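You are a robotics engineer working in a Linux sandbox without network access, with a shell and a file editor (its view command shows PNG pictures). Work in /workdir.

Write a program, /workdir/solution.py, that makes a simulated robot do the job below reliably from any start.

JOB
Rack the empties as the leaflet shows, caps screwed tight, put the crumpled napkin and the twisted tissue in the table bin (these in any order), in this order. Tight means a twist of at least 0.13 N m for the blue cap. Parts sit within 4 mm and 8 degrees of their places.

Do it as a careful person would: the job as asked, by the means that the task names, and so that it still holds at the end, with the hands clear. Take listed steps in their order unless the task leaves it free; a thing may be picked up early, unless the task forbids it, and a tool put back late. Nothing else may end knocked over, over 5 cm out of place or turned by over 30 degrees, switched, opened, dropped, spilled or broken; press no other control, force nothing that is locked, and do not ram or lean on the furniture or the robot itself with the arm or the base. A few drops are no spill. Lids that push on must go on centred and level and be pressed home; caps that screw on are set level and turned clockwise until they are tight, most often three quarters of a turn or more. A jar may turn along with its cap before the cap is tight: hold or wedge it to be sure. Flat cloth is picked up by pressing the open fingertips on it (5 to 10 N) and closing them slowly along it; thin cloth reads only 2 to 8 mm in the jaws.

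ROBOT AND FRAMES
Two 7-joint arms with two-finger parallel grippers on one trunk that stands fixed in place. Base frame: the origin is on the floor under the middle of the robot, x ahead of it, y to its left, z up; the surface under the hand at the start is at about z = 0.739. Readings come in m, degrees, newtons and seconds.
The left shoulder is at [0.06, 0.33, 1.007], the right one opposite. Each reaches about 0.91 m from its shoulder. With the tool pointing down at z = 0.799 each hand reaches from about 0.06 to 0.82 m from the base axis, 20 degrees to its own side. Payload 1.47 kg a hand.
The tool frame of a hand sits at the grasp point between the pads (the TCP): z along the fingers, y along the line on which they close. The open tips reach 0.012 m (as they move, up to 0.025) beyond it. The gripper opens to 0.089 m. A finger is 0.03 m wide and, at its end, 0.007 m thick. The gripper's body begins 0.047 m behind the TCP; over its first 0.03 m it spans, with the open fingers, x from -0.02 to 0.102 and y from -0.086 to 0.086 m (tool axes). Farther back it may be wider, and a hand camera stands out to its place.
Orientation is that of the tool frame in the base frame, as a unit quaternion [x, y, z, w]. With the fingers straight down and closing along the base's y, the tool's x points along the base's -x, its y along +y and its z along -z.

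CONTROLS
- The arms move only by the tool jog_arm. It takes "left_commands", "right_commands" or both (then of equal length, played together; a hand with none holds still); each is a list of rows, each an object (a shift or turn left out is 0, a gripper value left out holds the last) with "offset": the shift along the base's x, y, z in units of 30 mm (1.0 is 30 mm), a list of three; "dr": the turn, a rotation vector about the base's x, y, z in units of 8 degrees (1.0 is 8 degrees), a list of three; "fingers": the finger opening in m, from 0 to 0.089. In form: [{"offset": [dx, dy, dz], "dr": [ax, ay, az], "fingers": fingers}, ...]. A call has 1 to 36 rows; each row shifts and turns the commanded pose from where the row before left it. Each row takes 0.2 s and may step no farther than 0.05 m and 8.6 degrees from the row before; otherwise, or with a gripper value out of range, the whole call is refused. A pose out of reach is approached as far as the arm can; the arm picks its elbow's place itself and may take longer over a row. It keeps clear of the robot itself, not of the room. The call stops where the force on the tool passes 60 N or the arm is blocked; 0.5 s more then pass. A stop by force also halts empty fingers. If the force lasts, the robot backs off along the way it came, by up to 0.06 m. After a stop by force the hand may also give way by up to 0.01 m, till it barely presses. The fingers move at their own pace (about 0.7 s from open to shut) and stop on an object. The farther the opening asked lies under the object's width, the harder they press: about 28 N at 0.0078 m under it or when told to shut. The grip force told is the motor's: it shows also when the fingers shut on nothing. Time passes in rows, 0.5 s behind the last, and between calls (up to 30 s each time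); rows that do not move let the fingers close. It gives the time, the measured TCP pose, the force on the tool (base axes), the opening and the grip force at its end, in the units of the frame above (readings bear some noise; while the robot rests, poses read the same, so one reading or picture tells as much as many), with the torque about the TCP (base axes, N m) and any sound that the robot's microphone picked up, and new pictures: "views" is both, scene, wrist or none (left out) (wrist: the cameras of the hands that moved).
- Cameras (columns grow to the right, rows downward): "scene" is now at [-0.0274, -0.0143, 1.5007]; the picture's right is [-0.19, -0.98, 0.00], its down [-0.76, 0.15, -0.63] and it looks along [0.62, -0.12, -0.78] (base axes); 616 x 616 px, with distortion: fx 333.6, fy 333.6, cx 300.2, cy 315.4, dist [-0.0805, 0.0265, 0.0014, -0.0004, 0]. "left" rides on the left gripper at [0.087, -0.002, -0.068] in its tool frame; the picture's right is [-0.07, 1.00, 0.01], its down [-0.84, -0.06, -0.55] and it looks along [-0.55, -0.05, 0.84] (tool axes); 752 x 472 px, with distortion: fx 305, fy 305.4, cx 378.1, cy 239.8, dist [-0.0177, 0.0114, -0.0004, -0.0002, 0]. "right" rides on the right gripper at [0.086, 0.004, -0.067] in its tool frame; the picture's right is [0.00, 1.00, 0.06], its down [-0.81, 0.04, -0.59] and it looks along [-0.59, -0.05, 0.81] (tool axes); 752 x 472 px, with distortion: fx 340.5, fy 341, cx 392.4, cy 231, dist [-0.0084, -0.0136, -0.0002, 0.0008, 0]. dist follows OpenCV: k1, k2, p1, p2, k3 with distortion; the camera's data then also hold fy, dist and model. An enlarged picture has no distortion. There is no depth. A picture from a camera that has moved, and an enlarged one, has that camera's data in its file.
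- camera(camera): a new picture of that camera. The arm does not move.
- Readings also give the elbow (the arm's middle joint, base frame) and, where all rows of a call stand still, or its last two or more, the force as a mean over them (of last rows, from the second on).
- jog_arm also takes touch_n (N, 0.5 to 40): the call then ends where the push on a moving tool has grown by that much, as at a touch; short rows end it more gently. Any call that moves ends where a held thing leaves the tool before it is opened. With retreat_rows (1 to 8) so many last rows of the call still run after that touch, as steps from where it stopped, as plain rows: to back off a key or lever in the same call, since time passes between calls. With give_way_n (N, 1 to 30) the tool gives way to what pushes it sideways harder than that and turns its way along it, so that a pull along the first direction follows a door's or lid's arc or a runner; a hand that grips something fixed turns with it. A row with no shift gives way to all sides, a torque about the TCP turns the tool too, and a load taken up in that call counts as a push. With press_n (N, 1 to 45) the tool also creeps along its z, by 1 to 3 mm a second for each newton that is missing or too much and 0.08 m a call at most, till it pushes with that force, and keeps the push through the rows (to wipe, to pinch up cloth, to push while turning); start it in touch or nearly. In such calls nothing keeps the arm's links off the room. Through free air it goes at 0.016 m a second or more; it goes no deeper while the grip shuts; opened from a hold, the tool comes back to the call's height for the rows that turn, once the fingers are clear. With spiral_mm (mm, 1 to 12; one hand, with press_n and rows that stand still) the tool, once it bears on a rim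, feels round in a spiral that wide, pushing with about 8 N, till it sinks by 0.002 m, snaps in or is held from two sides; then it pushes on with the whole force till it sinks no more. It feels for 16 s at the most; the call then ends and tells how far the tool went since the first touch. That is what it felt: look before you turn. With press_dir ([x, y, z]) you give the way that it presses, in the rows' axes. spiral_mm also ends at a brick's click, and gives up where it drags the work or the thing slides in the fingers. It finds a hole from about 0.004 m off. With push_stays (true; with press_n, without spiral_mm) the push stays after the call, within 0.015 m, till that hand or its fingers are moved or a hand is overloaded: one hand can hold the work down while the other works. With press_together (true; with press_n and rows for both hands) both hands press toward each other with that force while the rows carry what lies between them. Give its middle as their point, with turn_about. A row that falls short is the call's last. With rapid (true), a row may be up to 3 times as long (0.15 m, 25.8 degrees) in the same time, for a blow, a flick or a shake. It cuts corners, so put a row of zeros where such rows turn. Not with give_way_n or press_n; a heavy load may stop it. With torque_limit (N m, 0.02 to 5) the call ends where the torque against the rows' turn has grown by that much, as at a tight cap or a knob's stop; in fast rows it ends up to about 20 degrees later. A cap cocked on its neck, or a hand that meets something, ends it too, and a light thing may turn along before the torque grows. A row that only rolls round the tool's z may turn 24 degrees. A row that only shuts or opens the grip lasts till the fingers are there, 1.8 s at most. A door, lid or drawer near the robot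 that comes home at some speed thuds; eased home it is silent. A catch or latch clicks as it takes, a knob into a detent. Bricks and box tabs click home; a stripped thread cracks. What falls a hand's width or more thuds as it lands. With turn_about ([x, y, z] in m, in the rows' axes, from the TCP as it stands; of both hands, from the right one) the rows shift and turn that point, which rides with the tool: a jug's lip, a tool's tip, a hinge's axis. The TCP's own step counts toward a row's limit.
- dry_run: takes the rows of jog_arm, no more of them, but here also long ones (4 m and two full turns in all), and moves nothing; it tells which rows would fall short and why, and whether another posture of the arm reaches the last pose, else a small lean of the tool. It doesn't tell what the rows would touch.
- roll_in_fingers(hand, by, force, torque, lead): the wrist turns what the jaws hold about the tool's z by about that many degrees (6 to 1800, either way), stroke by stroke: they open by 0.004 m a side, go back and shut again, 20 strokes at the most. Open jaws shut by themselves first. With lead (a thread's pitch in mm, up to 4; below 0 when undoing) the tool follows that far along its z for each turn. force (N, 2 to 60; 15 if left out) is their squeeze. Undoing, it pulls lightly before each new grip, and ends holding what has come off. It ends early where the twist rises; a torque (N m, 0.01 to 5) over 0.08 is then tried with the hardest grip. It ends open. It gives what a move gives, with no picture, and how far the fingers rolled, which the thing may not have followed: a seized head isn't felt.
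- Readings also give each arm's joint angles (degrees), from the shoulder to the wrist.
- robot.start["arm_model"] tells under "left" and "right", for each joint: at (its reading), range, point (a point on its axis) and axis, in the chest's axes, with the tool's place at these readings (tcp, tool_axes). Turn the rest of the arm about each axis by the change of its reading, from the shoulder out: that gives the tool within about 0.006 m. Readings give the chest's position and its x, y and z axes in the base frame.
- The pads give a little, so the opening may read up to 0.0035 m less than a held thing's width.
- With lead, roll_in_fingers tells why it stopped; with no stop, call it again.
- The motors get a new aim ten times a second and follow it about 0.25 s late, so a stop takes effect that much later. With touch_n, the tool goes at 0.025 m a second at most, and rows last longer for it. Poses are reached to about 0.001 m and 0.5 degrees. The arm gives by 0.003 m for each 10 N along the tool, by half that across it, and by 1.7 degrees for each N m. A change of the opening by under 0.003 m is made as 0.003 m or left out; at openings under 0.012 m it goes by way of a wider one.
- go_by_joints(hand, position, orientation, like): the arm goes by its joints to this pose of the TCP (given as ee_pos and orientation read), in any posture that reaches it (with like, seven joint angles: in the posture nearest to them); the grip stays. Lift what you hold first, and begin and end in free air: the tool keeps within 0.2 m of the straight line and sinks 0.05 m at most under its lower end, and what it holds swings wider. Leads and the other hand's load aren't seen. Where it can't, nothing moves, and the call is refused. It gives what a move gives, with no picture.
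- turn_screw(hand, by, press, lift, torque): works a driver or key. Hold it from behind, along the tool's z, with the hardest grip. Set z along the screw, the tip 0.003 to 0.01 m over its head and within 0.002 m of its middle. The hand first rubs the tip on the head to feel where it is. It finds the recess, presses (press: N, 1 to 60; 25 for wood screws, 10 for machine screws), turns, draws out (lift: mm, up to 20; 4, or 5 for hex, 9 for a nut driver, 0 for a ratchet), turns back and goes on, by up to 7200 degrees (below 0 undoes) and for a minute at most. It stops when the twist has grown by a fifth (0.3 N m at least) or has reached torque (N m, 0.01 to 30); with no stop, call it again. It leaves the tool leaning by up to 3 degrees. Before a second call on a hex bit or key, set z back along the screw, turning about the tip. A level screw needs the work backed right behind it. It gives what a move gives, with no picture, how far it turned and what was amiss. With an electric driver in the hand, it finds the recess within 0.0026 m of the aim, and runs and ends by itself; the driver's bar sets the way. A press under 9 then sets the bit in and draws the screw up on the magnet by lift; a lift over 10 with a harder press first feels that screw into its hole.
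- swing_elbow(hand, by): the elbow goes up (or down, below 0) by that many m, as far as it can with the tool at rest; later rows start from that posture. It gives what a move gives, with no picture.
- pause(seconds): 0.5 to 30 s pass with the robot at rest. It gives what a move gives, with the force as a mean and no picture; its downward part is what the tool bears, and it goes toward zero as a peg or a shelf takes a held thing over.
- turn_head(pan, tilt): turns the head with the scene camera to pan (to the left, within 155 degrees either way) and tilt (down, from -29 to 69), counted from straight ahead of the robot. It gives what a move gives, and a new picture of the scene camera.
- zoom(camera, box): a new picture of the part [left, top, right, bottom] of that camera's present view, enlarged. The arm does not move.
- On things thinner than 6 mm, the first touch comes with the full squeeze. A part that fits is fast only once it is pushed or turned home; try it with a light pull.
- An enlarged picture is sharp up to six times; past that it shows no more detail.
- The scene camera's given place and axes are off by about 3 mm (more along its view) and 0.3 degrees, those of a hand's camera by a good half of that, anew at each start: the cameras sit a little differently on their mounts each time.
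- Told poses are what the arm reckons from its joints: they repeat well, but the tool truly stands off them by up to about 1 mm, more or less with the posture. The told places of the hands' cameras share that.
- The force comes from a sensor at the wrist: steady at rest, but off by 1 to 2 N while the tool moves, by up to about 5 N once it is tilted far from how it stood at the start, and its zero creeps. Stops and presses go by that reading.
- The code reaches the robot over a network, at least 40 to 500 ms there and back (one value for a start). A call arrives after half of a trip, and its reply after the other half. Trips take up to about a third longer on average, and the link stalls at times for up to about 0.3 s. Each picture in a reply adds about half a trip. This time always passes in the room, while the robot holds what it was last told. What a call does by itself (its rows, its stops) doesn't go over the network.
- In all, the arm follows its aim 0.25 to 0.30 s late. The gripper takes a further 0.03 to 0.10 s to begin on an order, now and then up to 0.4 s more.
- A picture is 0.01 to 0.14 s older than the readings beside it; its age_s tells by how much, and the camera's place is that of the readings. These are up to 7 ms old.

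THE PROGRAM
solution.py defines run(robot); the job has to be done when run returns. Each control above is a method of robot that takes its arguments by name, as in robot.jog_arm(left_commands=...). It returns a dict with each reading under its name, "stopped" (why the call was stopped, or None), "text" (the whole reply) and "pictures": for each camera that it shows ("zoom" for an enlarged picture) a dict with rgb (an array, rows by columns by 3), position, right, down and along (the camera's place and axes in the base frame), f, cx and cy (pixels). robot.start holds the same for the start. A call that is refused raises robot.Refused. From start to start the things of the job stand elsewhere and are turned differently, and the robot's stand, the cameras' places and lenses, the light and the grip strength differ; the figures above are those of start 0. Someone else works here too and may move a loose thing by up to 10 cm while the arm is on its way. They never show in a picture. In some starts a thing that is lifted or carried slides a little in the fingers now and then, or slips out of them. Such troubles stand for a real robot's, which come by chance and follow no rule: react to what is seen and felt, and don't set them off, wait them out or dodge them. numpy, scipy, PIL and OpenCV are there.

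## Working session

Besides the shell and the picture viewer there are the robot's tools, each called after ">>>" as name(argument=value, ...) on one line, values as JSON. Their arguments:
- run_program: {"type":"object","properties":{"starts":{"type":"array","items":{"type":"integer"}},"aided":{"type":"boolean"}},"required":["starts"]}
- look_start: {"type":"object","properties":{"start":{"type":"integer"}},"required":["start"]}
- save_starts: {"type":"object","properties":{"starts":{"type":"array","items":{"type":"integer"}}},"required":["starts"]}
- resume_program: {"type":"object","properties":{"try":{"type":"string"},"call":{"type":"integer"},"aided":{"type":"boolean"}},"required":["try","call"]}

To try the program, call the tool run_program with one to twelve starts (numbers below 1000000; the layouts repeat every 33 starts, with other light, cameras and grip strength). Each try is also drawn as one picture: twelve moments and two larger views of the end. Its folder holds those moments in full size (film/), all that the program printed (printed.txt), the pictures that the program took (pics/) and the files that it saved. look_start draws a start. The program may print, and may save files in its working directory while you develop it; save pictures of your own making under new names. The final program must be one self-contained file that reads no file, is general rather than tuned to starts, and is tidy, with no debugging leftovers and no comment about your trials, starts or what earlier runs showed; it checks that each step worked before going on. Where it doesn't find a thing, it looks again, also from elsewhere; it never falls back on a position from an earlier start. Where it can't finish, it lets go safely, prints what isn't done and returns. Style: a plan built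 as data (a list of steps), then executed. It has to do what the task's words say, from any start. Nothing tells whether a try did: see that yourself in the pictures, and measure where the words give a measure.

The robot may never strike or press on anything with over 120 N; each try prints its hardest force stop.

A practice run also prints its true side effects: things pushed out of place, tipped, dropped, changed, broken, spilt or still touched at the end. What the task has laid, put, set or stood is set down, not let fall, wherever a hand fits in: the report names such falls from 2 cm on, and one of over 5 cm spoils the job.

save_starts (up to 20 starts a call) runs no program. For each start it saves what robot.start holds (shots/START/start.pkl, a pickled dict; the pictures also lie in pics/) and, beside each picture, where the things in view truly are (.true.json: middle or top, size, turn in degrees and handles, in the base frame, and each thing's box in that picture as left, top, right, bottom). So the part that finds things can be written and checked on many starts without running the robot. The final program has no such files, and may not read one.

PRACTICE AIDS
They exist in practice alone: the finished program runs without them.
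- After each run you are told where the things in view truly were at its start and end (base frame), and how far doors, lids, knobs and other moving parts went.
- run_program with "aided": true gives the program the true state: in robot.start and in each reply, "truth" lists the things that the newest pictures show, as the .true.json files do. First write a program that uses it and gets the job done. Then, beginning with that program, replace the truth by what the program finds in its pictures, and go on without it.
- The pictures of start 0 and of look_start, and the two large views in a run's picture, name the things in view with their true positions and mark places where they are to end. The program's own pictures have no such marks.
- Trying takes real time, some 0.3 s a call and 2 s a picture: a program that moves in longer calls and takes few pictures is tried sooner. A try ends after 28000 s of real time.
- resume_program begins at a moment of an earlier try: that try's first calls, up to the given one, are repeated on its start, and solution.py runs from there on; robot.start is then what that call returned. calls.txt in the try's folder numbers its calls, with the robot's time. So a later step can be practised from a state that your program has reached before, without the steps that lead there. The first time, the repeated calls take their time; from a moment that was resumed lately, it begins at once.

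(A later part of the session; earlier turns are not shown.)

```bash
cd /workdir; cat src/30_plan.py
```

```text
# ---------------------------------------------------------------------------------------------
# Choosing grasps and routes
# ---------------------------------------------------------------------------------------------

FAR = 0.03          # clearances beyond this do not matter
TALLEST = 0.21      # nothing that may have been moved stands higher than this
TIGHT = 0.0015      # the least clearance for a slow, straight approach
TIPPING = (57, -31)     # the tilts between which a cap is tipped by a quarter turn
SPARE = 0.0015      # kept in hand while planning, so that a plan holds when things sit a little differently


@dataclass(eq=False)
class Limb:
    """A stretch of the arm that is at rest."""
    start: np.ndarray
    end: np.ndarray
    radius: float

    def skin(self):
        ball = self.radius * unit(np.array([d for d in product((-1, 0, 1), repeat=3) if any(d)]))
        return np.vstack([self.start + ball, self.end + ball])

    def distance(self, points):
        run = self.end - self.start
        nearest = self.start + np.clip((points - self.start) @ run / (run @ run), 0, 1)[..., None] * run
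        return np.linalg.norm(points - nearest, axis=-1) - self.radius


def nearest_body(points, bodies, far=FAR):
    """The least distance from these bodies over the last axis of points."""
    least = np.full(points.shape[:-1], far)
    for body in bodies:
        skin = body.skin()
        near = np.all((points > skin.min(0) - far) & (points < skin.max(0) + far), axis=-1)
        least[near] = np.minimum(least[near], body.distance(points[near]))
    return least.min(-1)


def lookout(table, side):
    """Where a hand waits: high above the table, its camera on its own half of it."""
    away = table.point(-0.2, 0.45 if side == "left" else -0.45) - SHOULDER[side]
    yaw = angle_of(away)
    x, y, _ = SHOULDER[side] + 0.35 * bearing(yaw)
    return np.array([x, y, 1.30, yaw, 27 + np.degrees(np.arctan2(np.hypot(*away[:2]) - 0.35, 0.68))])


class Space:
    """The room that one arm moves in while the other waits."""

    def __init__(self, world, side, without=None, spare=0.0):
        self.side, self.table, self.setbacks, self.spare = side, world.table, world.setbacks, spare
        other = SIDES[side == "left"]
        waiting = lookout(world.table, other)
        *_, elbow, wrist = posture(other, waiting)
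        self.bodies = [body for body in world.bodies() if body is not without]
        self.bodies += [Limb(elbow, wrist, 0.07), Limb(wrist, waiting[:3], 0.11)]

    def clearance(self, poses, opening, load=None, between_fingers=None):
        """How clear hand, forearm and load keep in each pose; -1 where the arm does not reach it."""
        slack, _, elbow, wrist = posture(self.side, poses)
        able = slack > 3 * self.spare - 0.010
        fingers, rest = (to_base(poses[able], cloud) for cloud in hand_points(round(opening * 1000)))
        forearm = elbow[able][:, None] + np.linspace(0.3, 1, 6)[:, None] * (wrist - elbow)[able][:, None]
        if load:
            fingers = np.concatenate([fingers, to_base(poses[able], load.skin())], axis=1)
        hand, floor = np.concatenate([fingers, rest], axis=1), self.table.centre[2]
        clear = np.full(len(poses), -1.0)
        clear[able] = np.min([
            nearest_body(hand, self.bodies),
            nearest_body(rest, [between_fingers] if between_fingers else []) + 0.004,
            nearest_body(forearm, self.bodies, 0.1) - 0.07,
            np.minimum(self.table.distance(hand).min(-1), self.table.distance(forearm).min(-1) - 0.07),
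            np.minimum(rest[..., 2].min(-1) - 0.004, fingers[..., 2].min(-1) + 0.015) - floor], axis=0)
        return clear - self.spare

    def column_clearance(self, poses, opening, rise, between_fingers=None):
        """The least clearance on the way straight down to each pose from this far above."""
        column = poses[:, None] + np.linspace(0, rise, 4)[:, None] * [0, 0, 1, 0, 0]
        able = posture(self.side, column)[0].min(-1) > 4 * self.spare - 0.006
        clear = np.full(len(poses), -1.0)
        clear[able] = self.clearance(column[able].reshape(-1, 5), opening, None, between_fingers).reshape(-1, 4).min(-1)
        return clear

    def windings(self, poses):
        """These poses with their yaw counted in each way that the last joint might allow, clockwise."""
        poses = np.vstack([poses + [0, 0, 0, turn, 0] for turn in (-360, 0, 360)])
        poses = poses[np.abs(poses[:, 3] - angle_of(poses[:, :3] - SHOULDER[self.side])) < 200]
        return poses[np.argsort(-poses[:, 3], kind="stable")]

    def novelty(self, poses):
        """A liking for some yaws and tilts that shifts with each setback, so that no attempt repeats the last."""
        phases = np.radians(poses[:, 3:] * [1, 6] + self.setbacks * np.array([137, 100]))
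        return 0.25 * min(self.setbacks, 4) * np.cos(phases).sum(1)

    def best_pose(self, poses, opening, rise, between_fingers=None, least=TIGHT):
        """The pose that is best come down on from this far above, and its merit."""
        poses = self.windings(poses)
        clear = self.column_clearance(poses, opening, rise, between_fingers)
        merit = np.interp(clear, [TIGHT, 0.007, 0.018], [-6, -2, 0]) - (posture(self.side, poses)[1] / 140) ** 2
        merit = np.where(clear >= least, merit + self.novelty(poses), -np.inf)
        return poses[np.argmax(merit)] if clear.max() >= least else None, merit.max()

    def viewpoints(self, target, span):
        """Clear poses from which the hand's camera looks at a point from this far."""
        yaw, tilt = (grid.ravel() for grid in np.meshgrid(ALL_ROUND, (0.0, 15.0, 30.0, 45.0, 60.0)))
        sight = np.array([0.087, 0.0, -0.068]) + span * np.array([-0.45, 0.0, 0.89])
        poses = self.windings(np.column_stack([target - tool_axes(yaw, tilt) @ sight, yaw, tilt]))
        return poses[(self.clearance(poses, WIDE_OPEN) >= FAR) & (posture(self.side, poses)[0] > 0)]

    def waypoints(self, start, goal, laden):
        """Poses that a route may turn at: above its ends, nearer to the shoulder and round about it."""
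        shoulder, nodes = SHOULDER[self.side], [] if laden else [lookout(self.table, self.side)]
        tilts = {start[4], goal[4]} | (set() if laden else {20.0})
        for end in (start, goal):
            ahead, span = float(angle_of(end[:3] - shoulder)), gap(end, shoulder)
            places = [(0, min(span, most)) for most in (span, 0.60, 0.52, 0.42)] + [(-14, span), (14, span)]
            for (swing, reach), yaw, tilt, height in product(places, {start[3], goal[3], ahead}, tilts,
                                                             (0, 0.12, 0.19, 0.25, 0.32, 0.40)):
                x, y, _ = shoulder + reach * bearing(ahead + swing)
                nodes.append([x, y, max(end[2], self.table.centre[2] + height), yaw, tilt])
        return np.unique(np.round(nodes, 4), axis=0)

    def route(self, start, goal, opening, load=None):
        """The corners of a clear way between two poses, as high and with as wide a berth as can be had; or None."""
        ends = np.array([start, goal])
        at_ends = self.clearance(ends, opening, load)

        def snag(berth, a, b):
            poses = between(a, b, 0.012, 6.0)
            away = np.linalg.norm((poses[:, None] - ends) * [1, 1, 1, 0.001, 0.001], axis=-1)
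            needed = np.where(away < 0.1, at_ends - 0.002 + 0.12 * away, berth).min(-1, initial=berth)
            for first in range(min(len(poses), 3)):
                lacking = needed[first::3] - self.clearance(poses[first::3], opening, load)
                if lacking.max() > 0:
                    return poses[first::3][np.argmax(lacking)]
            return None

        if at_ends[1] < 0:
            return None
        nodes = self.waypoints(start, goal, bool(load))
        clear = self.clearance(nodes, opening, load)
        for berth in (0.028, 0.015, 0.006):
            free = np.vstack([ends, nodes[clear > berth]])
            lowest = to_base(free, load.skin() if load else np.array([fingertip(opening) * UP]))[..., 2].min(-1)
            way = best_way(free, np.maximum(self.table.centre[2] + TALLEST - lowest, 0), partial(snag, berth))
            if way is not None:
                return way
        return None


def best_way(nodes, depths, snag):
    """The corners of a short way from the first node to the second that shuns going across at some depth.

    Legs are tried as they come up: snag tells where one is blocked. Legs that pass near a snag are tried last.
    """
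    legs = (nodes[:, None] - nodes) * [1, 1, 1, 0.002, 0.002]
    across = np.linalg.norm(legs * [1, 1, 0, 1, 1], axis=-1)
    cost = 0.05 + np.linalg.norm(legs, axis=-1) + 12 * across * (depths[:, None] + depths)
    passed = set()
    for _ in range(400):
        before, path = dijkstra(cost, indices=1, return_predecessors=True)[1], [0]
        if before[0] < 0:
            break
        while path[-1] != 1:
            path.append(before[path[-1]])
        for leg in zip(path, path[1:]):
            if leg not in passed and (pose := snag(*nodes[list(leg)])) is not None:
                cost[leg] = cost[leg[::-1]] = np.inf
                sights = unit((nodes - pose) * [1, 1, 1, 0.0003, 0.001])
                cost += 0.3 * (sights @ sights.T < -0.9)
                break
            passed.add(leg)
        else:
            return nodes[path[1:]]
    return None


def pose_with(load, foot, yaws, tilt=None):
    """The poses that bring a load's foot to a point, one for each yaw; the load upright unless a tilt is given."""
    yaws = np.atleast_1d(yaws)
    if tilt is None:
        tilt = np.degrees(np.arctan2(load.axis[0], -load.axis[2]))
    return np.column_stack([foot - tool_axes(yaws, tilt) @ load.foot, yaws, np.full(len(yaws), tilt)])


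@dataclass
class Grasp:
    """A way to hold a thing: where it then is in the tool frame, and the poses that take it so."""
    tilt: float         # the tool's tilt at which the thing stands upright
    load: Thing
    poses: np.ndarray
    width: float
    squeeze: float
    rise: float         # from this far above, the fingers are clear of the thing
    merit: float
    slid: object = 0.0  # how the thing has moved in the fingers since

    @property
    def opening(self):
        return min(self.width + (0.026 if self.load.kind.name == "paper" else 0.018), WIDE_OPEN)

    @property
    def release(self):
        """The opening at which the thing is let go."""
        return self.width + (0.004 if self.load.kind.name == "paper" else 0.010)


def grasp_of(thing, tilt, skew=0.0):
    """The grasp in which a thing stands upright when the tool has this tilt. A paper may be taken askew."""
    t = np.radians(tilt)
    up = np.array([np.sin(t), 0, -np.cos(t)])
    merit = -(tilt / 30) ** 2 * (1 if tilt > 0 else 3) - (skew / 18) ** 2
    width = 2 * thing.profile[1].max()
    if thing.kind.name == "paper":
        foot = np.array([0, 0, fingertip(PAPER_PINCH)]) - (0.002 + 0.016 * abs(np.sin(t))) * up
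        load = Thing(thing.kind, foot, up, np.array([2 * PAPER_MIDDLE, thing.height / 2]))
        yaws = angle_of(thing.axis) + np.unique([-skew, skew, 180 - skew, 180 + skew])
        poses = pose_with(load, thing.middle - PAPER_MIDDLE * UP, yaws)
        return Grasp(tilt, load, poses, width, width - PAPER_PINCH, 0.065, merit)
    if thing.upright:
        x = -0.012 * np.sin(t)
        level = max(thing.height - thing.kind.bite, 0.0025 + (0.016 - abs(x)) * abs(np.sin(t)))
        width = 2 * thing.radius(np.linspace(level, thing.height)).max()
        load = replace(thing, foot=np.array([x, 0, fingertip(width)]) - level * up, axis=up)
        poses = pose_with(load, thing.foot, ALL_ROUND)
        return Grasp(tilt, load, poses, width, thing.kind.squeeze[0], thing.height - level + 0.035, merit)
    grip = np.array([0, 0, fingertip(width) - (0.004 if thing.kind.name == "cap" else 0.014)])
    load = replace(thing, foot=grip - 0.58 * thing.height * up, axis=up)
    yaw, lean = (angle_of(thing.axis), tilt - 90) if tilt > 0 else (angle_of(thing.axis) + 180, tilt + 90)
    poses = pose_with(load, thing.foot, yaw, lean)
    return Grasp(tilt, load, poses, width, thing.kind.squeeze[1], 0.08, -((abs(tilt) - 55) / 30) ** 2)


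def picks(world, thing, to_stand=True):
    """Each way to take a thing, so as to stand it up or only to move it: the space, the grasp, the pose, their merit."""
    tilts = (0, 8, 16, 24, 32, 40, 48, 56, -10, -20, -30)
    if thing.toppled:
        tilts = (-75, -65, -55, -45, -33, 45, 57, 65, 75) if to_stand else (-105, -90, -75, -60, 75, 90, 105, 120)
    spaces = [Space(world, side, thing, SPARE) for side in SIDES]
    for skew, tilt, space in product((0, 12, 24, 36) if thing.kind.name == "paper" else [0], tilts, spaces):
        grasp = grasp_of(thing, float(tilt), skew)
        pose, merit = space.best_pose(grasp.poses, grasp.opening, grasp.rise, thing)
        if pose is not None:
            yield space, grasp, pose, grasp.merit + merit


@dataclass
class Stand:
    """A landing: the thing is to stand upright on a point, come down on from some way above."""
    foot: np.ndarray
    rise: float = 0.05
    gently = 0.006      # the last stretch, where a touch is expected

    def pose(self, space, grasp):
        """The best pose to let go in, and its merit."""
        stood = replace(grasp.load, foot=self.foot, axis=UP)
        return space.best_pose(pose_with(grasp.load, self.foot, ALL_ROUND), grasp.release,
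                               max(self.rise, grasp.rise - 0.015), stood)

    def aim(self, arm):
        """The pose that an arm above it has to go down to."""
        return pose_with(arm.load, self.foot, arm.pose[3])[0]


class Lay(Stand):
    """A landing on which a toppled thing is to lie again."""

    def __init__(self, lying):
        super().__init__(lying.foot)
        self.lying = lying

    def pose(self, space, grasp):
        return space.best_pose(grasp_of(self.lying, grasp.tilt).poses, grasp.release, grasp.rise, self.lying)

    def aim(self, arm):
        return pose_with(arm.load, self.foot, *arm.pose[3:])[0]


class Neck(Stand):
    """A landing on a bottle's neck, from where the hand can turn clockwise as far as may be."""
    gently = CAP_SEATED + 0.005

    def stroke(self, space, grasp):
        """The poses of the longest turn round the neck."""
        poses = space.windings(pose_with(grasp.load, self.foot, ALL_ROUND))
        free = (space.column_clearance(poses, grasp.opening, self.rise) > 0.008) & (posture(space.side, poses)[0] > 0.01)
        first, last, _ = best_run(np.where(free, 1.0, -100.0))
        return poses[first:last]

    def pose(self, space, grasp):
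        poses = self.stroke(space, grasp)
        return (poses[0], -20 / len(poses)) if len(poses) > 4 else (None, -np.inf)


@dataclass
class Drop:
    """A landing inside the bin, as far down as the hand fits with room to spare."""
    foot: np.ndarray
    height: float
    rise: float = 0.10

    def pose(self, space, grasp):
        for depth in (0.030, 0.020, 0.010, 0.0):
            poses = np.array([[*(self.foot + (self.height - depth) * UP), yaw, tilt]
                              for yaw in ALL_ROUND[::2] for tilt in (0, 15, 30, 45)])
            poses[:, :3] -= 0.015 * tool_axes(poses[:, 3], poses[:, 4])[..., 2] * [1, 1, 0]
            pose, merit = space.best_pose(poses, grasp.release, self.rise, least=0.008)
            if pose is not None:
                return pose, merit / 3 + 100 * (depth - 0.03)
        return None, -np.inf


def landing_of(world, step):
    if step.thing == "paper":
        return Drop(world.bin.foot, world.bin.height)
    return Neck(world.racked(step).foot, 0.04) if step.thing == "cap" else Stand(world.racked(step).foot, 0.06)


@dataclass
class Transfer:
    """How one hand takes a thing and brings it to a landing."""
    side: str
    thing: Thing
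    grasp: Grasp
    pick: np.ndarray
    landing: object


def best_transfer(world, things, landing):
    """The best way to bring one of these things to a landing, or None."""
    found, best = [], -np.inf
    for thing in things:
        for space, grasp, pick, taking in picks(world, thing, not isinstance(landing, Lay)):
            place, leaving = landing.pose(space, grasp) if taking > best - 1.5 else (None, 0)
            if place is not None:
                best = max(best, taking + leaving)
                found.append((taking + leaving, space, place, Transfer(space.side, thing, grasp, pick, landing)))
    for _, space, place, transfer in sorted(found, key=lambda entry: -entry[0])[:4]:
        grasp = transfer.grasp
        if space.route(raised(transfer.pick, grasp.rise), raised(place, landing.rise), grasp.width, grasp.load) is not None:
            return transfer
    return None


def free_spots(world, origin, goal, without=None, count=12):
    """Points of the table with room round them, those on the way from an origin to a goal first."""
    spots = world.table.grid(0.025)[3:-3, 3:-3].reshape(-1, 3)
    others = [body for body in world.bodies() if body is not without]
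    room = nearest_body(spots[:, None] + np.array([0.01, 0.03, 0.12])[:, None] * UP, others, 0.11)
    reach = np.sort([np.linalg.norm((spots - shoulder)[:, :2], axis=1) for shoulder in SHOULDER.values()], axis=0)
    detour = np.linalg.norm(spots - origin, axis=1) + np.linalg.norm(spots - goal, axis=1)
    merit = np.where((room > 0.05) & (reach[0] < 0.66) & (reach[0] > 0.36),
                     10 * room - 0.5 * detour - 2 * np.maximum(reach[1] - 0.66, 0), -np.inf)
    for _ in range(count):
        spot = spots[np.argmax(merit)]
        if np.isfinite(merit.max()):
            yield spot
        merit[np.linalg.norm(spots - spot, axis=1) < 0.2 / np.sqrt(count)] = -np.inf


def relay(world, thing, onward=None):
    """A way to set a thing down on a free spot; if a landing is given, one from which it can go on to that."""
    for spot in free_spots(world, thing.middle, onward.foot if onward else thing.middle, thing if onward else None):
        stood = thing.set_down(spot)
        transfer = best_transfer(world, [thing], Stand(spot))
        if transfer and (onward is None or best_transfer(world.after(thing, stood), [stood], onward)):
            return transfer
    return None


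def turn_round(world, thing):
    """A way to lay a toppled thing on a free spot, turned so that a hand can stand it up from there."""
    for spot, turn in product(free_spots(world, thing.middle, thing.middle, thing), (0, 60, -60)):
        lying = thing.laid_down(spot, angle_of(spot) + turn)
        transfer = best_transfer(world, [thing], Lay(lying))
        if transfer and relay(world.after(thing, lying), lying):
            return transfer
    return None


def tipping_pose(cap, yaw, tilt, offset, height):
    """The pose that has a cap's middle this high above its spot, held at the fingers' very ends and this far off centre."""
    pivot = np.array([offset, 0, fingertip(2 * cap.radius(0)) - 0.002])
    return np.array([*(cap.at(height) - tool_axes(yaw, tilt) @ pivot), yaw, tilt])


def room_to_tip(world, holder, grasp, origin):
    """A free spot where the holder can set down a cap, and the side and yaw of a hand that can tip it there."""
    for spot, side in product(free_spots(world, origin, origin, count=60), SIDES):
        cap, space = grasp.load.set_down(spot), Space(world, side, spare=SPARE)
        yaws = angle_of(spot - SHOULDER[side]) + np.arange(-140.0, 141.0, 7.0)
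        sweeps = [[tipping_pose(cap, yaw, tilt, -0.005, 0.012) for tilt in np.linspace(*TIPPING, 5)] for yaw in yaws]
        fit = space.column_clearance(np.vstack(sweeps), grasp.opening, 0.05).reshape(len(yaws), -1).min(1) > 0
        ease = np.where(fit, posture(side, np.array(sweeps))[0].min(1), -1)
        if fit.any() and Stand(spot).pose(Space(world, holder), grasp)[0] is not None:
            return spot, side, yaws[np.argmax(ease)]
    raise Setback("there is no room to turn the cap over")


def next_transfer(world, name, landing):
    """What to move next so that a thing of this name gets to its landing: the thing, or what hems it in."""
    things = [thing for thing in world.loose if thing.kind.name == name]
    transfer = best_transfer(world, [thing for thing in things if not thing.toppled], landing)
    for thing in things:
        transfer = transfer or (any(picks(world, thing)) and relay(world, thing, landing))
    for thing in things if not transfer else ():
        transfer = transfer or (thing.toppled and turn_round(world, thing))
        neighbours = [other for other in world.loose if other is not thing and gap(other.middle, thing.middle) < 0.16]
        neighbours.sort(key=lambda other: (not any(picks(world.after(other), thing)), gap(other.middle, thing.middle)))
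        for other in neighbours:
            transfer = transfer or relay(world, other)
    return transfer or None
```

```bash
cd /workdir; cat src/40_arms.py src/27_stock.py
```

```text
# ---------------------------------------------------------------------------------------------
# The arms
# ---------------------------------------------------------------------------------------------

class Link:
    """The robot and its latest readings."""

    def __init__(self, robot):
        self.robot = robot
        self.readings = dict(robot.start)

    def call(self, control, **arguments):
        try:
            reply = getattr(self.robot, control)(**arguments)
        except self.robot.Refused as refusal:
            raise Setback(f"{control} was refused: {refusal}") from refusal
        self.readings.update(reply)
        return reply


class Arm:
    def __init__(self, link, side):
        self.link = link
        self.side = side
        self.grasp = None       # how it holds what it holds
        self.way_out = None     # while it is down among things: the opening that frees it, and the height to rise to

    def read(self, name):
        return np.array(self.link.readings[f"{self.side}_{name}"])

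    @property
    def frame(self):
        return self.read("ee_pos"), Rotation.from_quat(self.read("orientation")).as_matrix()

    @property
    def opening(self):
        return float(self.read("grip_width"))

    @property
    def load(self):
        return self.grasp and self.grasp.load

    @property
    def held(self):
        """The load as it is placed in the room."""
        return carried(self.load, *self.frame)

    @property
    def pose(self):
        """The measured pose, its yaw counted on from the last joint so that it never wraps."""
        place, axes = self.frame
        roll = self.read("joint angles")[6] * (1 if self.side == "left" else -1)
        guess = angle_of(place - SHOULDER[self.side]) + roll
        yaw = guess + wrap(angle_of(axes[:, 1]) + 90.0 - guess)
        return np.array([*place, yaw, np.degrees(np.arctan2(axes[2, 0], axes[:, 0] @ bearing(yaw)))])

    def parts(self, camera):
        """Points that outline each part of the arm that this camera may have in view."""
        place, axes = self.frame
        hand = [place + corners_of(part) @ axes.T for part in hand_parts(self.opening)]
        if camera == self.side:
            return hand[:4]
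        shoulder = SHOULDER[self.side]
        joints = [shoulder - 0.27 * UP, shoulder, self.read("elbow"), place - 0.27 * axes[:, 2]]
        return hand + [Limb(a, b, 0.085).skin() for a, b in zip(joints, joints[1:])]

    def jog(self, rows, **options):
        """Play rows; returns why they were stopped, if they were."""
        for first in range(0, len(rows), 36):
            reply = self.link.call("jog_arm", **{f"{self.side}_commands": rows[first:first + 36]}, **options)
            if reply["stopped"]:
                return reply["stopped"]
        return None

    def move(self, goal, step=0.03, **options):
        """Go straight to a pose."""
        here, axes, rows = self.pose, self.frame[1], []
        for pose in between(here, goal, step, 7.0):
            following = tool_axes(*pose[3:])
            spin = Rotation.from_matrix(following @ axes.T).as_rotvec(degrees=True)
            spin /= max(np.linalg.norm(spin) / 8.4, 1.0)
            rows.append({"offset": ((pose[:3] - here[:3]) / 0.03).tolist(), "dr": (spin / 8.0).tolist()})
            here, axes = pose, following
        return self.jog(rows, **options)

    def is_at(self, pose, within):
        """Whether it is within this distance of a pose; a degree counts as two millimetres."""
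        return np.linalg.norm((self.pose - pose) * [1, 1, 1, 0.001, 0.002]) < within

    def reach(self, pose, within=0.0008):
        """Go straight to a pose through free air, and make sure of being there."""
        for _ in range(3):
            if self.is_at(pose, within):
                return
            stopped = self.move(pose)
            if stopped and not ("left the tool" in stopped and self.holds()):
                raise Setback(stopped)
        if not self.is_at(pose, within + 0.002):
            raise Setback(f"the {self.side} arm fell short of its aim")

    def travel(self, corners):
        """Follow a route, keeping the elbow up as the route has it."""
        for corner in corners:
            for pose in between(self.pose, corner, 0.18, 70.0):
                self.reach(pose, 0.008)
                if np.linalg.norm(self.read("elbow") - posture(self.side, self.pose)[2]) > 0.05:
                    self.link.call("swing_elbow", hand=self.side, by=0.2)

    def feel_down(self, pose, force, step):
        """Go down to a pose till the tool touches; returns how far above the pose it stopped."""
        self.move(pose, step, touch_n=force)
        return self.pose[2] - pose[2]

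    def twist(self, centre, angle, press, torque):
        """Turn clockwise round an upright axis while pressing down; returns how far, and whether it met the torque."""
        before, count = self.pose, int(np.ceil(angle / 5.0))
        stopped = self.jog([{"dr": [0.0, 0.0, -float(angle) / count / 8.0]}] * count, torque_limit=torque,
                           turn_about=((centre - before[:3]) * [1, 1, 0]).tolist(), press_n=press, press_dir=[0, 0, -1])
        if stopped and "torque" not in stopped:
            raise Setback(stopped)
        return before[3] - self.pose[3], bool(stopped)

    def grip(self, opening):
        if abs(opening - self.opening) > 0.001:
            self.jog([{"fingers": float(opening)}] * 3)

    def holds(self, force=0.4):
        """Whether the fingers press on something with this force. A weak reading is taken again."""
        for _ in range(2):
            if self.read("finger_force") <= force:
                self.link.call("pause", seconds=0.5)
        return self.read("finger_force") > force

    def pinch(self, grasp):
        """Close on a thing just far enough to hold it, since thin walls keep a dent from more."""
        for extra in (0.0, 0.001, 0.002):
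            self.grip(grasp.width - grasp.squeeze - extra)
            if self.holds(1.1):
                return
            self.grip(self.opening + 0.004)
        raise Setback(f"the fingers missed the {grasp.load.kind.name}")

    def let_go(self):
        self.grip(self.grasp.release)
        self.grasp = None

    def back_out(self):
        """Rise straight up from among the things."""
        if self.way_out:
            opening, height = self.way_out
            if not self.grasp:
                self.grip(max(opening, self.opening))
            self.reach(raised(self.pose, max(height - self.pose[2], 0)), 0.004)
            self.way_out = None


# ---------------------------------------------------------------------------------------------
# Taking stock of the table
# ---------------------------------------------------------------------------------------------

def locate_fixtures(world, wholes, views):
    """Bring caddy and leaflet up to date. The first sight of them also teaches each camera's colours."""
    table, share = world.table, 0.0
    for view in wholes:
        view.camera.wood = wood_tint(view, table.grid(0.02))
    if world.caddy:
        for view in views:
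            view.cover([body for body in world.bodies() if isinstance(body, Thing)])
        caddy, share = follow_caddy(views, world.caddy, (0.008, *FINE))
    if share < 0.6:
        for view in views:
            view.cover([])
        caddy, _ = find_fixture(wholes, Caddy, table.grid(0.01).reshape(-1, 3), table.yaw + np.arange(-75, 76, 7.5), [1])
        if world.caddy:
            caddy = Caddy(np.array([*caddy.place[:2], world.level]), caddy.yaw, world.caddy.scale)
        else:
            caddy = align_cameras(views, caddy, [0.02, 0.02, 0.01, 8, 0.06], (0.012, 0.006, 0.003, 0.002))
        caddy, share = follow_caddy(views, caddy, (0.008, *FINE))
    if share < 0.35:
        raise Setback("the caddy is not to be seen")
    world.caddy, table.centre[2] = caddy, caddy.place[2]
    if world.leaflet is None:
        for view in wholes:
            cells, _ = view.cells(view.project(caddy.point(caddy.patches()[0])))
            view.camera.white = np.median(view.tint[cells], axis=0)
        for view in wholes + views:
            view.colours = None
            view.cover([caddy])
        world.leaflet, _ = find_fixture(wholes, Leaflet, table.grid(0.015).reshape(-1, 3),
                                        table.yaw + np.arange(-30, 31, 5), [0.94, 1.0, 1.06])


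def search(views, world, name):
    """The best match for a thing anywhere in reach that no known body accounts for, or None."""
    for view in views:
        view.cover(world.bodies())
    if name == "paper":
        return find_paper(views, world.table.grid(0.003)[4:-4, 4:-4], 0.003)
    places = world.table.grid(0.004)[3:-3, 3:-3].reshape(-1, 3)
    reach = np.min([np.linalg.norm((places - shoulder)[:, :2], axis=1) for shoulder in SHOULDER.values()], axis=0)
    places = places[(reach < 0.96) & (world.caddy.distance(places) > 0)]
    kind, scale = KINDS[name], np.full(2, 1.0 if name == "bin" else world.caddy.scale)
    found = [find_thing(views, kind, scale, places)]
    if name != "bin" and (name == "bottle" or found[0][1] < 0.5 or world.done):
        found.append(find_thing(views, kind, scale, places, lying=True))
    thing, share = max(found, key=lambda pair: pair[1] + 0.08 * pair[0].upright)
    return thing if share > kind.likely else None


def follow(views, world, thing):
    """A known thing where it is now, or None if it is gone. What can't be seen is taken to have stayed."""
    spot, others = np.array([*thing.middle[:2], world.level]), [body for body in world.bodies() if body is not thing]
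    if thing.kind.name == "paper":
        for view in views:
            view.cover(others)
        steps = np.arange(-0.07, 0.07, 0.002)[:, None]
        found = find_paper(views, spot + steps[:, None] * [1, 0, 0] + steps * [0, 1, 0], 0.002)
    else:
        for view in views:
            view.cover_before(thing, others)
        resting = thing.laid_down(spot, angle_of(thing.axis)) if thing.toppled else thing.set_down(spot)
        found, share = find_near(views, resting, 0.008)
        if thing is world.bin and not world.done:
            found = refit(views, found, FINE, 0.05)
        found = found if share > 0.5 and match(views, found) > thing.kind.likely else None
    seen = sum(view.cells(view.project(thing.skin()))[1].mean() for view in views)
    return found or (thing if seen < 0.7 else None)


def take_stock(world, views):
    """Bring the bin and the loose things up to date, the plainest to see first."""
    world.bin = world.bin and follow(views, world, world.bin)
    world.loose = list(filter(None, [follow(views, world, thing) for thing in world.loose]))
    world.bin = world.bin or search(views, world, "bin")
    for name in ("cup", "can", "bottle", "paper", "cap", "glass"):
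        while world.missing()[name] and (thing := search(views, world, name)):
            world.loose.append(thing)
```

```bash
cd /workdir; sed -n 1,290p src/50_job.py
```

```text
# ---------------------------------------------------------------------------------------------
# Looking and getting about
# ---------------------------------------------------------------------------------------------

class Surveyor:
    """The robot as it looks over the table and moves its arms above it."""
    STRIPS = {"scene": ((-1, -0.3), (-0.35, 0.35), (0.3, 1)), "left": ((-0.25, 0.9),), "right": ((-0.9, 0.25),)}

    def __init__(self, robot):
        self.link = Link(robot)
        self.arms = {side: Arm(self.link, side) for side in SIDES}
        self.cameras = {name: Camera(np.array([3, 3, 5, 5, 5, 5]) * (0.001 if name == "scene" else 0.0006))
                        for name in self.STRIPS}
        self.world = World(None)

    def look(self, camera, box=None):
        if box:
            picture = self.link.call("zoom", camera=camera, box=box)["pictures"]["zoom"]
        else:
            picture = self.link.call("camera", camera=camera)["pictures"][camera]
        return View(self.cameras[camera], picture, [part for arm in self.arms.values() for part in arm.parts(camera)])

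    def steer(self, arm, pose):
        """Take an arm to a pose by a clear route."""
        if not arm.is_at(pose, 0.008):
            corners = Space(self.world, arm.side).route(arm.pose, pose, arm.opening, arm.load)
            if corners is None:
                raise Setback(f"there is no clear way for the {arm.side} arm")
            arm.travel(corners)

    def park(self, but=None):
        """Take the arms to their lookouts, the lower one first."""
        for arm in sorted(self.arms.values(), key=lambda arm: arm.pose[2]):
            if arm is not but:
                self.steer(arm, lookout(self.world.table, arm.side))

    def go(self, arm, pose, opening=None):
        """Take an arm to a pose with the other one out of the way; an empty hand arrives with this opening."""
        self.park(but=arm)
        if opening:
            arm.grip(min(opening, arm.opening))
        self.steer(arm, pose)
        if opening:
            arm.grip(opening)

    def raise_hands(self):
        """Lift both hands out of the head's view, well above anything that may stand on a table."""
        for side, arm in self.arms.items():
            y = 0.3 if side == "left" else -0.3
            for pose in (raised(arm.pose, max(1.14 - arm.pose[2], 0)), [0.4, y, 1.18, 0, 0], [0.4, y, 1.3, 0, 45]):
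                arm.move(np.array(pose, float))

    def look_round(self):
        """Pictures of the table from above, part by part."""
        views, table = [], self.world.table
        for side, wides in (("left", (0.65, 0.2)), ("right", (-0.6, -0.2))):
            for wide, deep in product(wides, (-0.6, 0.0)):
                poses = Space(self.world, side).viewpoints(table.point(deep, wide), 0.47)
                poses = poses[(poses[:, 2] > table.centre[2] + 0.31) & (np.abs(posture(side, poses)[1]) < 15)]
                if len(poses):
                    self.go(self.arms[side], poses[np.argmin(np.abs(poses[:, 4] - 30))], WIDE_OPEN)
                    views.append(self.look(side))
        return views

    def survey(self, thorough=False):
        """Look over the table and bring what is known of it up to date; returns the pictures."""
        wholes, views, table = [], self.look_round() if thorough else [], self.world.table
        self.park()
        for arm in self.arms.values():
            arm.grip(WIDE_OPEN)
        for camera, strips in self.STRIPS.items():
            wholes.append(self.look(camera))
            for strip in strips:
                corners = table.point([-1, -1, 0.6, 0.6], strip * 2)
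                views.append(self.look(camera, wholes[-1].box_round(np.vstack([corners, corners[2:] + 0.12 * UP]))))
        locate_fixtures(self.world, wholes, views + wholes[1:])
        take_stock(self.world, views + wholes[1:])
        return views + wholes[1:]

    def touch_table(self):
        """Find the table's level by a light touch on a free spot."""
        for spot, arm in product(free_spots(self.world, self.world.caddy.place, self.world.caddy.place),
                                 self.arms.values()):
            poses = np.array([[*(spot + fingertip(0.02) * UP), yaw, 0] for yaw in ALL_ROUND])
            pose, _ = Space(self.world, arm.side).best_pose(poses, 0.02, 0.10, least=0.012)
            if pose is not None:
                self.go(arm, raised(pose, 0.10), 0.02)
                arm.way_out = 0.02, arm.pose[2]
                arm.feel_down(raised(pose, 0.012), 4.0, 0.005)
                above = arm.feel_down(raised(pose, -0.012), 3.0, 0.001) - 0.012
                arm.back_out()
                if abs(above) < 0.010:
                    self.world.table.centre[2] = self.world.caddy.place[2] = spot[2] + above
                    return
        raise Setback("the table was not felt where it is seen")

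    def true_up_cameras(self):
        """Learn how the cameras sit on their mounts, from the caddy as seen from several sides."""
        caddy, views = self.world.caddy, []
        for side, arm in self.arms.items():
            poses = Space(self.world, side).viewpoints(caddy.point([0, 0, Caddy.TOP]), 0.28)
            for roll in (-90, 0, 90) if len(poses) else ():
                pose = poses[np.argmin(np.abs(posture(side, poses)[1] - roll) + np.abs(poses[:, 4] - 30 * (roll == 0)))]
                self.go(arm, pose, WIDE_OPEN)
                views.append(self.look(side))
        self.park()
        views.append(self.look("scene", self.look("scene").box_round(caddy.point(caddy.face(0.03)))))
        for view in views:
            view.cover([body for body in self.world.bodies() if isinstance(body, Thing)])
        self.world.caddy = align_cameras(views, caddy, [0.01, 0.01, 0.0003, 3, 0.03], (0.008, *FINE, 0.001))


# ---------------------------------------------------------------------------------------------
# Doing the job
# ---------------------------------------------------------------------------------------------

ATTEMPTS = 7
CAP_TORQUE = 0.22       # N m, well over the twist that counts as tight
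HOME = 0.008            # a load that stops higher than this above its landing has met a rim
# Where to try next then, in millimetres toward the camera's side and across.
NUDGES = ((0, 0), (-2, 0), (2, 0), (-1, 1.7), (-1, -1.7), (1, 1.7), (1, -1.7), (-4, 0), (4, 0),
          (-3, 1.7), (-3, -1.7), (3, 1.7), (3, -1.7), (0, 3.5), (0, -3.5))


class Job(Surveyor):
    fetched = None      # the last step whose thing has been in a hand

    def carry_out(self, step):
        """Do a step, taking stock anew after each setback; returns whether it is done."""
        for attempt in range(ATTEMPTS):
            self.world.setbacks = attempt
            try:
                if attempt:
                    self.free_hands()
                    self.look_again(attempt)
                getattr(self, step.action)(step)
            except Setback as setback:
                print(f"{step}: {setback}")
            else:
                self.world.done.append(step)
                return True
        return False

    def look_again(self, attempt):
        """Take stock anew, every other time from elsewhere."""
        if self.world.caddy:
            self.survey(thorough=attempt % 2 == 0)
        else:
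            self.link.call("turn_head", pan=8.0 * (attempt - 1) * (-1) ** attempt, tilt=50.0)

    def free_hands(self):
        """Back out from among the things, and set down what a hand still holds."""
        for arm in self.arms.values():
            arm.grasp = arm.grasp if arm.holds() else None
            arm.back_out()
            if arm.grasp:
                self.check_load(arm)
                here, space = arm.held.foot, Space(self.world, arm.side)
                landings = [landing for landing in map(Stand, free_spots(self.world, here, here))
                            if landing.pose(space, arm.grasp)[0] is not None]
                if not landings:
                    raise Setback("there is no free spot to set the load down on")
                self.set_aside(arm, landings[0])

    def put_down_here(self):
        """Lower what a hand still holds till it touches, and let go."""
        for arm in self.arms.values():
            if arm.grasp:
                arm.way_out = arm.grasp.release, arm.pose[2]
                lowest = arm.held.skin()[:, 2].min()
                arm.feel_down(raised(arm.pose, self.world.level - lowest), 3.0, 0.003)
                arm.let_go()
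                arm.back_out()

    def wind_up(self):
        """If the job is not finished, let go safely and tell what is left."""
        if left := [step for step in PLAN if step not in self.world.done]:
            for tidy_up in (self.free_hands, self.put_down_here, self.park) if self.world.caddy else ():
                try:
                    tidy_up()
                except Setback as setback:
                    print(setback)
            print("Not done:", "; ".join(map(str, left)))

    # The steps of the plan

    def get_bearings(self, _):
        """Find the table and all that is on it, its exact level, and how the cameras sit."""
        if not self.world.caddy:
            self.raise_hands()
            self.world.table = find_table(self.look("scene"), ROUGH_LEVEL)
            self.survey()
        if self.world.missing() or not self.world.bin:
            raise Setback("not all things are to be seen")
        self.touch_table()
        self.true_up_cameras()
        self.survey()

    def free_the_hemmed_in(self, _):
        """Set aside what the hands could no longer get at once the caddy has filled."""
        for index, step in enumerate(PLAN):
            later = replace(self.world, loose=[], done=PLAN[:index])
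            for thing in list(self.world.loose):
                if thing.kind.name == step.thing and not any(picks(later, thing)):
                    if transfer := relay(self.world, thing):
                        self.set_aside(self.take(transfer), transfer.landing)

    def rack(self, step):
        """Stand a thing in its hole."""
        if self.world.missing()[step.thing] and self.sits(step, self.inspect(step)):
            return
        arm = self.fetch(step)
        self.bring_home(arm, landing_of(self.world, step), partial(self.find_hole, step))
        arm.let_go()
        arm.back_out()
        if not self.sits(step, self.look(arm.side)):
            raise Setback("it does not sit in its hole")

    def screw_on(self, step):
        """Set a cap level on its bottle and turn it tight."""
        if self.world.missing()["cap"] and self.sits(step, self.inspect(step)):
            arm = self.regrip_cap(step)
            self.tighten(arm)
        else:
            arm = self.fetch(step)
            if is_mouth_up(self.check_load(arm), arm.held):
                self.turn_over(arm)
                raise Setback("the cap lay mouth up")
            self.bring_home(arm, landing_of(self.world, step), partial(self.find_neck, step))
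            turned = self.tighten(arm)
            if turned < 150:
                arm.move(pose_with(arm.load, arm.held.foot, arm.pose[3] + min(turned, 40))[0])
                raise Setback("the cap jammed before it had run down its thread")
        arm.let_go()
        arm.back_out()
        if not self.sits(step, self.look(arm.side)):
            raise Setback("the cap is not on its bottle")

    def throw_away(self, step):
        """Lower a paper into the bin and let it go there."""
        if self.world.missing()["paper"] and self.world.setbacks > 1 and self.fetched is step:
            print("The paper has left the hand, and is no longer on the table")
            return
        arm, world = self.fetch(step), self.world
        for _ in range(2):
            landing = landing_of(world, step)
            pose = self.hover(arm, landing)
            self.spot(arm, world.bin, 0.012)
            if gap(world.bin.foot, landing.foot) < 0.002:
                break
        arm.way_out = arm.grasp.release, arm.pose[2]
        if arm.feel_down(pose, 4.0, 0.005) > 0.02:
            raise Setback("the hand met something above the bin")
        grasp = arm.grasp
        arm.let_go()
        arm.grip(PAPER_PINCH)
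        if arm.holds():
            arm.grasp = grasp
            raise Setback("the paper clings to the fingers")
        arm.way_out = PAPER_PINCH, arm.way_out[1]
        arm.back_out()
        self.spot(arm, world.bin, 0.012)

    def look_it_over(self, _):
        """With the hands clear, see that all is in the caddy and that no paper has missed the bin."""
        views, world = self.survey(), self.world
        for thing in world.in_caddy():
            for view in views:
                view.cover_before(thing, [body for body in (world.bin, *world.in_caddy()) if gap(body.foot, thing.foot) > 0.02])
            share, seen = edge_share(views, thing, 0.002)
            if seen > 0.7 and share < 0.4:
                raise Setback(f"a {thing.kind.name} is not in its place")
        if stray := search(views, world, "paper"):
            world.loose.append(stray)
        if any(thing.kind.name == "paper" for thing in world.loose):
            self.throw_away(Step("throw_away", "paper"))
            raise Setback("a paper was still on the table")

    # Taking things

    def fetch(self, step):
        """Get a step's thing into a hand that can bring it to its landing, by way of the table if need be."""
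        for _ in range(5):
            if not self.world.bin or all(thing.kind.name != step.thing for thing in self.world.loose):
                raise Setback("not all things are to be seen")
            landing = landing_of(self.world, step)
            transfer = next_transfer(self.world, step.thing, landing)
            if transfer is None:
                break
            arm = self.take(transfer)
```

```bash
cd /workdir; sed -n 290,540p src/50_job.py
```

```text
            arm = self.take(transfer)
            if transfer.landing is landing:
                self.fetched = step
                return arm
            self.set_aside(arm, transfer.landing)
        raise Setback("no hand can bring it to its place")

    def spot(self, arm, thing, spread):
        """Bring a thing's place up to date from a hand's camera."""
        view = self.look(arm.side)
        view.cover_before(thing, self.world.bodies())
        found = find_close(view, thing, spread, 0.04 * min(self.world.setbacks, 3))
        if found is None:
            self.world.loose = [other for other in self.world.loose if other is not thing]
            raise Setback(f"the {thing.kind.name} is not where it was")
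        thing.foot, thing.axis = found.foot, found.axis

    def take(self, transfer):
        """Come down on a thing as it is seen from just above, grip it and lift it; returns the arm."""
        arm, thing, grasp, pick = self.arms[transfer.side], transfer.thing, transfer.grasp, transfer.pick
        space, paper = Space(self.world, arm.side, thing), thing.kind.name == "paper"
        for _ in range(3):
            self.go(arm, raised(pick, grasp.rise), grasp.opening)
            self.spot(arm, thing, 0.024)
            if paper:
                break
            grasp = grasp_of(thing, grasp.tilt)
            poses = space.windings(grasp.poses)
            pick = poses[np.argmin(np.abs(poses[:, 3] - pick[3]))]
            if space.column_clearance(pick[None], grasp.opening, grasp.rise, thing)[0] < TIGHT:
                raise Setback(f"there is no room for the hand at the {thing.kind.name}")
            if arm.is_at(raised(pick, grasp.rise), 0.012):
                break
        arm.reach(raised(pick, grasp.rise), 0.0012)
        arm.way_out = grasp.opening, arm.pose[2]
        if arm.feel_down(pick, 4.0, 0.005) > 0.004:
            raise Setback(f"the hand met something above the {thing.kind.name}")
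        if paper:
            arm.grip(PAPER_PINCH)
        else:
            self.spot(arm, thing, 0.008)
            offset = as_load(thing, *arm.frame).middle - grasp.load.middle
            if np.linalg.norm(offset) > 0.006:
                raise Setback(f"the {thing.kind.name} has moved")
            grasp.load.foot += offset * [1, 0, 1]
            arm.pinch(grasp)
        if not arm.holds():
            raise Setback(f"the fingers missed the {thing.kind.name}")
        arm.grasp = grasp
        self.world.loose.remove(thing)
        arm.back_out()
        self.check_load(arm)
        return arm

    def check_load(self, arm):
        """Make sure that a hand still holds its load, and see how it sits there; returns the picture."""
        if not arm.holds():
            raise Setback(f"the {arm.load.kind.name} has slipped out of the hand")
        if arm.load.kind.name == "paper":
            return None
        view = self.look(arm.side)
        load = find_load(view, arm.load, *arm.frame)
        arm.grasp = replace(arm.grasp, load=load, slid=arm.grasp.slid + load.middle - arm.load.middle)
        return view

    # Setting things down

    def hover(self, arm, landing):
        """Bring a load above its landing; returns the pose to let go in."""
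        pose, _ = landing.pose(Space(self.world, arm.side), arm.grasp)
        if pose is None:
            raise Setback("as it sits in the hand, it can't be brought to its place")
        self.go(arm, raised(pose, landing.rise))
        return pose

    def line_up(self, arm, landing, locate):
        """Hold a load upright over its landing as both are seen from there; returns the pose to go down to."""
        for _ in range(4):
            view = self.check_load(arm)
            if locate:
                if np.linalg.norm(arm.grasp.slid) > 0.016:
                    raise Setback("it has slid too far in the fingers")
                landing = locate(arm, view)
            aim = landing.aim(arm)
            if arm.is_at(raised(aim, landing.rise), 0.012):
                return aim
            self.hover(arm, landing)
        raise Setback("it can't be lined up with its place")

    def bring_home(self, arm, landing, locate=None):
        """Lower a load till it rests on its landing, which locate finds anew in each picture."""
        self.hover(arm, landing)
        for nudges in (NUDGES[:1], NUDGES[:7], NUDGES):
            aim = self.line_up(arm, landing, locate)
            arm.reach(raised(aim, landing.rise))
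            arm.way_out = arm.grasp.release, aim[2] + max(landing.rise, arm.grasp.rise - 0.015)
            if self.feel_home(arm, aim, landing, nudges):
                return
            self.check_load(arm)
            if arm.held.foot[2] < landing.foot[2] + 0.7 * HOME:
                return
            arm.reach(raised(aim, landing.rise), 0.004)
            arm.way_out = None
        raise Setback("it does not go all the way down")

    def feel_home(self, arm, aim, landing, nudges):
        """Go down at each of these nudges from an aim in turn; returns whether the load went home at one."""
        for index, (toward, across) in enumerate(nudges):
            pose = aim + [*(toward * bearing(aim[3]) + across * bearing(aim[3] + 90)) / 1000, 0, 0]
            if index:
                arm.move(raised(arm.pose, 0.005))
                arm.move(raised(pose, arm.pose[2] - pose[2]))
            if arm.feel_down(raised(pose, landing.gently), 3.0, 0.003) < 0.002:
                if arm.feel_down(raised(pose, -0.010), 2.5, 0.001) < 0.010 + HOME:
                    return True
        return False

    def set_aside(self, arm, landing):
        """Set a load down on a free spot of the table."""
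        load = arm.load
        self.bring_home(arm, landing)
        arm.let_go()
        arm.back_out()
        if load.kind.name == "paper":
            load = replace(load, scale=np.array([2 * load.scale[1], 0.02]))
        self.world.loose.append(landing.lying if isinstance(landing, Lay) else load.set_down(landing.foot, arm.pose[3]))

    def find_hole(self, step, arm, view):
        """The landing in a hole of the caddy, as a picture shows it."""
        view.cover([arm.held, *(body for body in self.world.bodies() if isinstance(body, Thing))])
        caddy, share = follow_caddy([view], self.world.caddy, FINE)
        if share < 0.4:
            raise Setback("the caddy is not where it was")
        self.world.caddy = caddy
        return landing_of(self.world, step)

    def inspect(self, step):
        """A close picture of a step's place."""
        thing = self.world.racked(step)
        top = thing.at(thing.height)
        side = min(SIDES, key=lambda side: gap(SHOULDER[side], top))
        space = Space(self.world, side)
        poses = space.viewpoints(top, 0.24)
        if not len(poses):
            raise Setback("there is no room to look at its place")
        strain = np.abs(posture(side, poses)[1]) + np.abs(poses[:, 4] - 60)
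        self.go(self.arms[side], poses[np.argmax(space.novelty(poses) - strain / 100)], WIDE_OPEN)
        return self.look(side)

    def sits(self, step, view):
        """A step's thing, if a picture shows it in its place."""
        thing = self.world.racked(step)
        view.cover_before(thing, [other for other in self.world.in_caddy() if gap(other.foot, thing.foot) > 0.02])
        return find_close(view, thing, 0.004)

    # Caps

    def turn_over(self, arm):
        """Set down a cap that is held mouth up; tip it onto its edge, and on onto its mouth."""
        grasp, (high, low) = arm.grasp, TIPPING
        spot, side, yaw = room_to_tip(self.world, arm.side, grasp, arm.held.foot)
        self.set_aside(arm, Stand(spot))
        arm, cap = self.arms[side], self.world.loose[-1]
        pose = partial(tipping_pose, cap, yaw)
        self.go(arm, pose(high, 0, 0.055), grasp.opening)
        self.spot(arm, cap, 0.016)
        flat, on_edge = cap.height / 2, cap.radius(0)
        for offset, before, after in ((-0.010, flat, on_edge), (0.0, on_edge, flat + 0.003)):
            arm.way_out = grasp.opening, self.world.level + 0.08
            arm.reach(pose(high, offset, 0.03))
            arm.feel_down(pose(high, offset, before), 3.0, 0.003)
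            arm.pinch(grasp)
            for tilt in TIPPING:
                arm.reach(pose(tilt, offset, 0.03))
            arm.feel_down(pose(low, offset, after), 3.0, 0.002)
            arm.grip(grasp.opening)
            arm.reach(pose(low, offset, 0.03), 0.002)
        arm.back_out()

    def find_neck(self, step, arm, view):
        """The landing on a bottle's neck, as a picture shows it. A tilted hand draws back to see past its cap."""
        bottle, above = replace(self.world.racked(replace(step, thing="bottle")), kind=NECK), arm.pose
        if above[4] > 12:
            arm.move(above - [*bearing(above[3]) * above[4] / 1000, 0, 0])
            view = self.look(arm.side)
        view.cover([arm.held])
        arm.reach(above, 0.002)
        found = find_close(view, bottle, 0.006, 0.15)
        if found is None:
            raise Setback("the bottle is not where it was")
        landing = landing_of(self.world, step)
        return replace(landing, foot=landing.foot + found.foot - bottle.foot)

    def regrip_cap(self, step):
        """Take hold of a cap that is on its bottle already; returns the arm."""
        cap, landing = self.world.racked(step), landing_of(self.world, step)
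        ways = [(side, grasp_of(cap, tilt)) for side in SIDES for tilt in (0.0, 12.0, 24.0, 36.0)]
        side, grasp = max(ways, key=lambda way: landing.pose(Space(self.world, way[0]), way[1])[1] + way[1].merit)
        arm, (pose, _) = self.arms[side], landing.pose(Space(self.world, side), grasp)
        if pose is None:
            raise Setback("no hand can turn the cap")
        self.go(arm, raised(pose, landing.rise), grasp.opening)
        pose = pose_with(grasp.load, (self.sits(step, self.look(side)) or cap).foot, pose[3])[0]
        arm.reach(raised(pose, landing.rise))
        arm.way_out = grasp.opening, arm.pose[2]
        if arm.feel_down(pose, 4.0, 0.005) > 0.004:
            raise Setback("the hand met something above the cap")
        arm.pinch(grasp)
        arm.grasp = grasp
        return arm

    def tighten(self, arm):
        """Turn the held cap, stroke by stroke, till it twice resists with the full torque; returns how far it went.

        The press holds the bottle against the caddy's floor; it grows where the bottle turns along.
        """
        grasp, turned, stops = arm.grasp, 0.0, 0
        centre = arm.held.foot
        stroke = Neck(centre, 0.0).stroke(Space(self.world, arm.side), grasp)[:, 3]
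        first, last = arm.pose[3], stroke.min(initial=arm.pose[3] - 40)
        while stops < 2:
            if turned > 1400:
                raise Setback("the cap does not come tight")
            if arm.pose[3] - last < 20:
                centre[2] = arm.held.foot[2]
                arm.let_go()
                for pose in pose_with(grasp.load, centre, np.linspace(arm.pose[3], first, int((first - last) / 45) + 2)[1:]):
                    arm.reach(pose, 0.003)
                arm.reach(pose)
                arm.pinch(grasp)
                arm.grasp = grasp
            press = float(np.interp(turned, [150, 250, 650, 1000], [6, 20, 20, 38]))
            angle, resisted = arm.twist(centre, min(arm.pose[3] - last, 140), press, CAP_TORQUE)
            turned, stops = turned + angle, (stops * (angle < 30) + 1) * resisted
        return turned


def run(robot):
    job = Job(robot)
    try:
        for step in PLAN:
            if not job.carry_out(step):
                break
            print("Done:", step)
    finally:
        job.wind_up()
```

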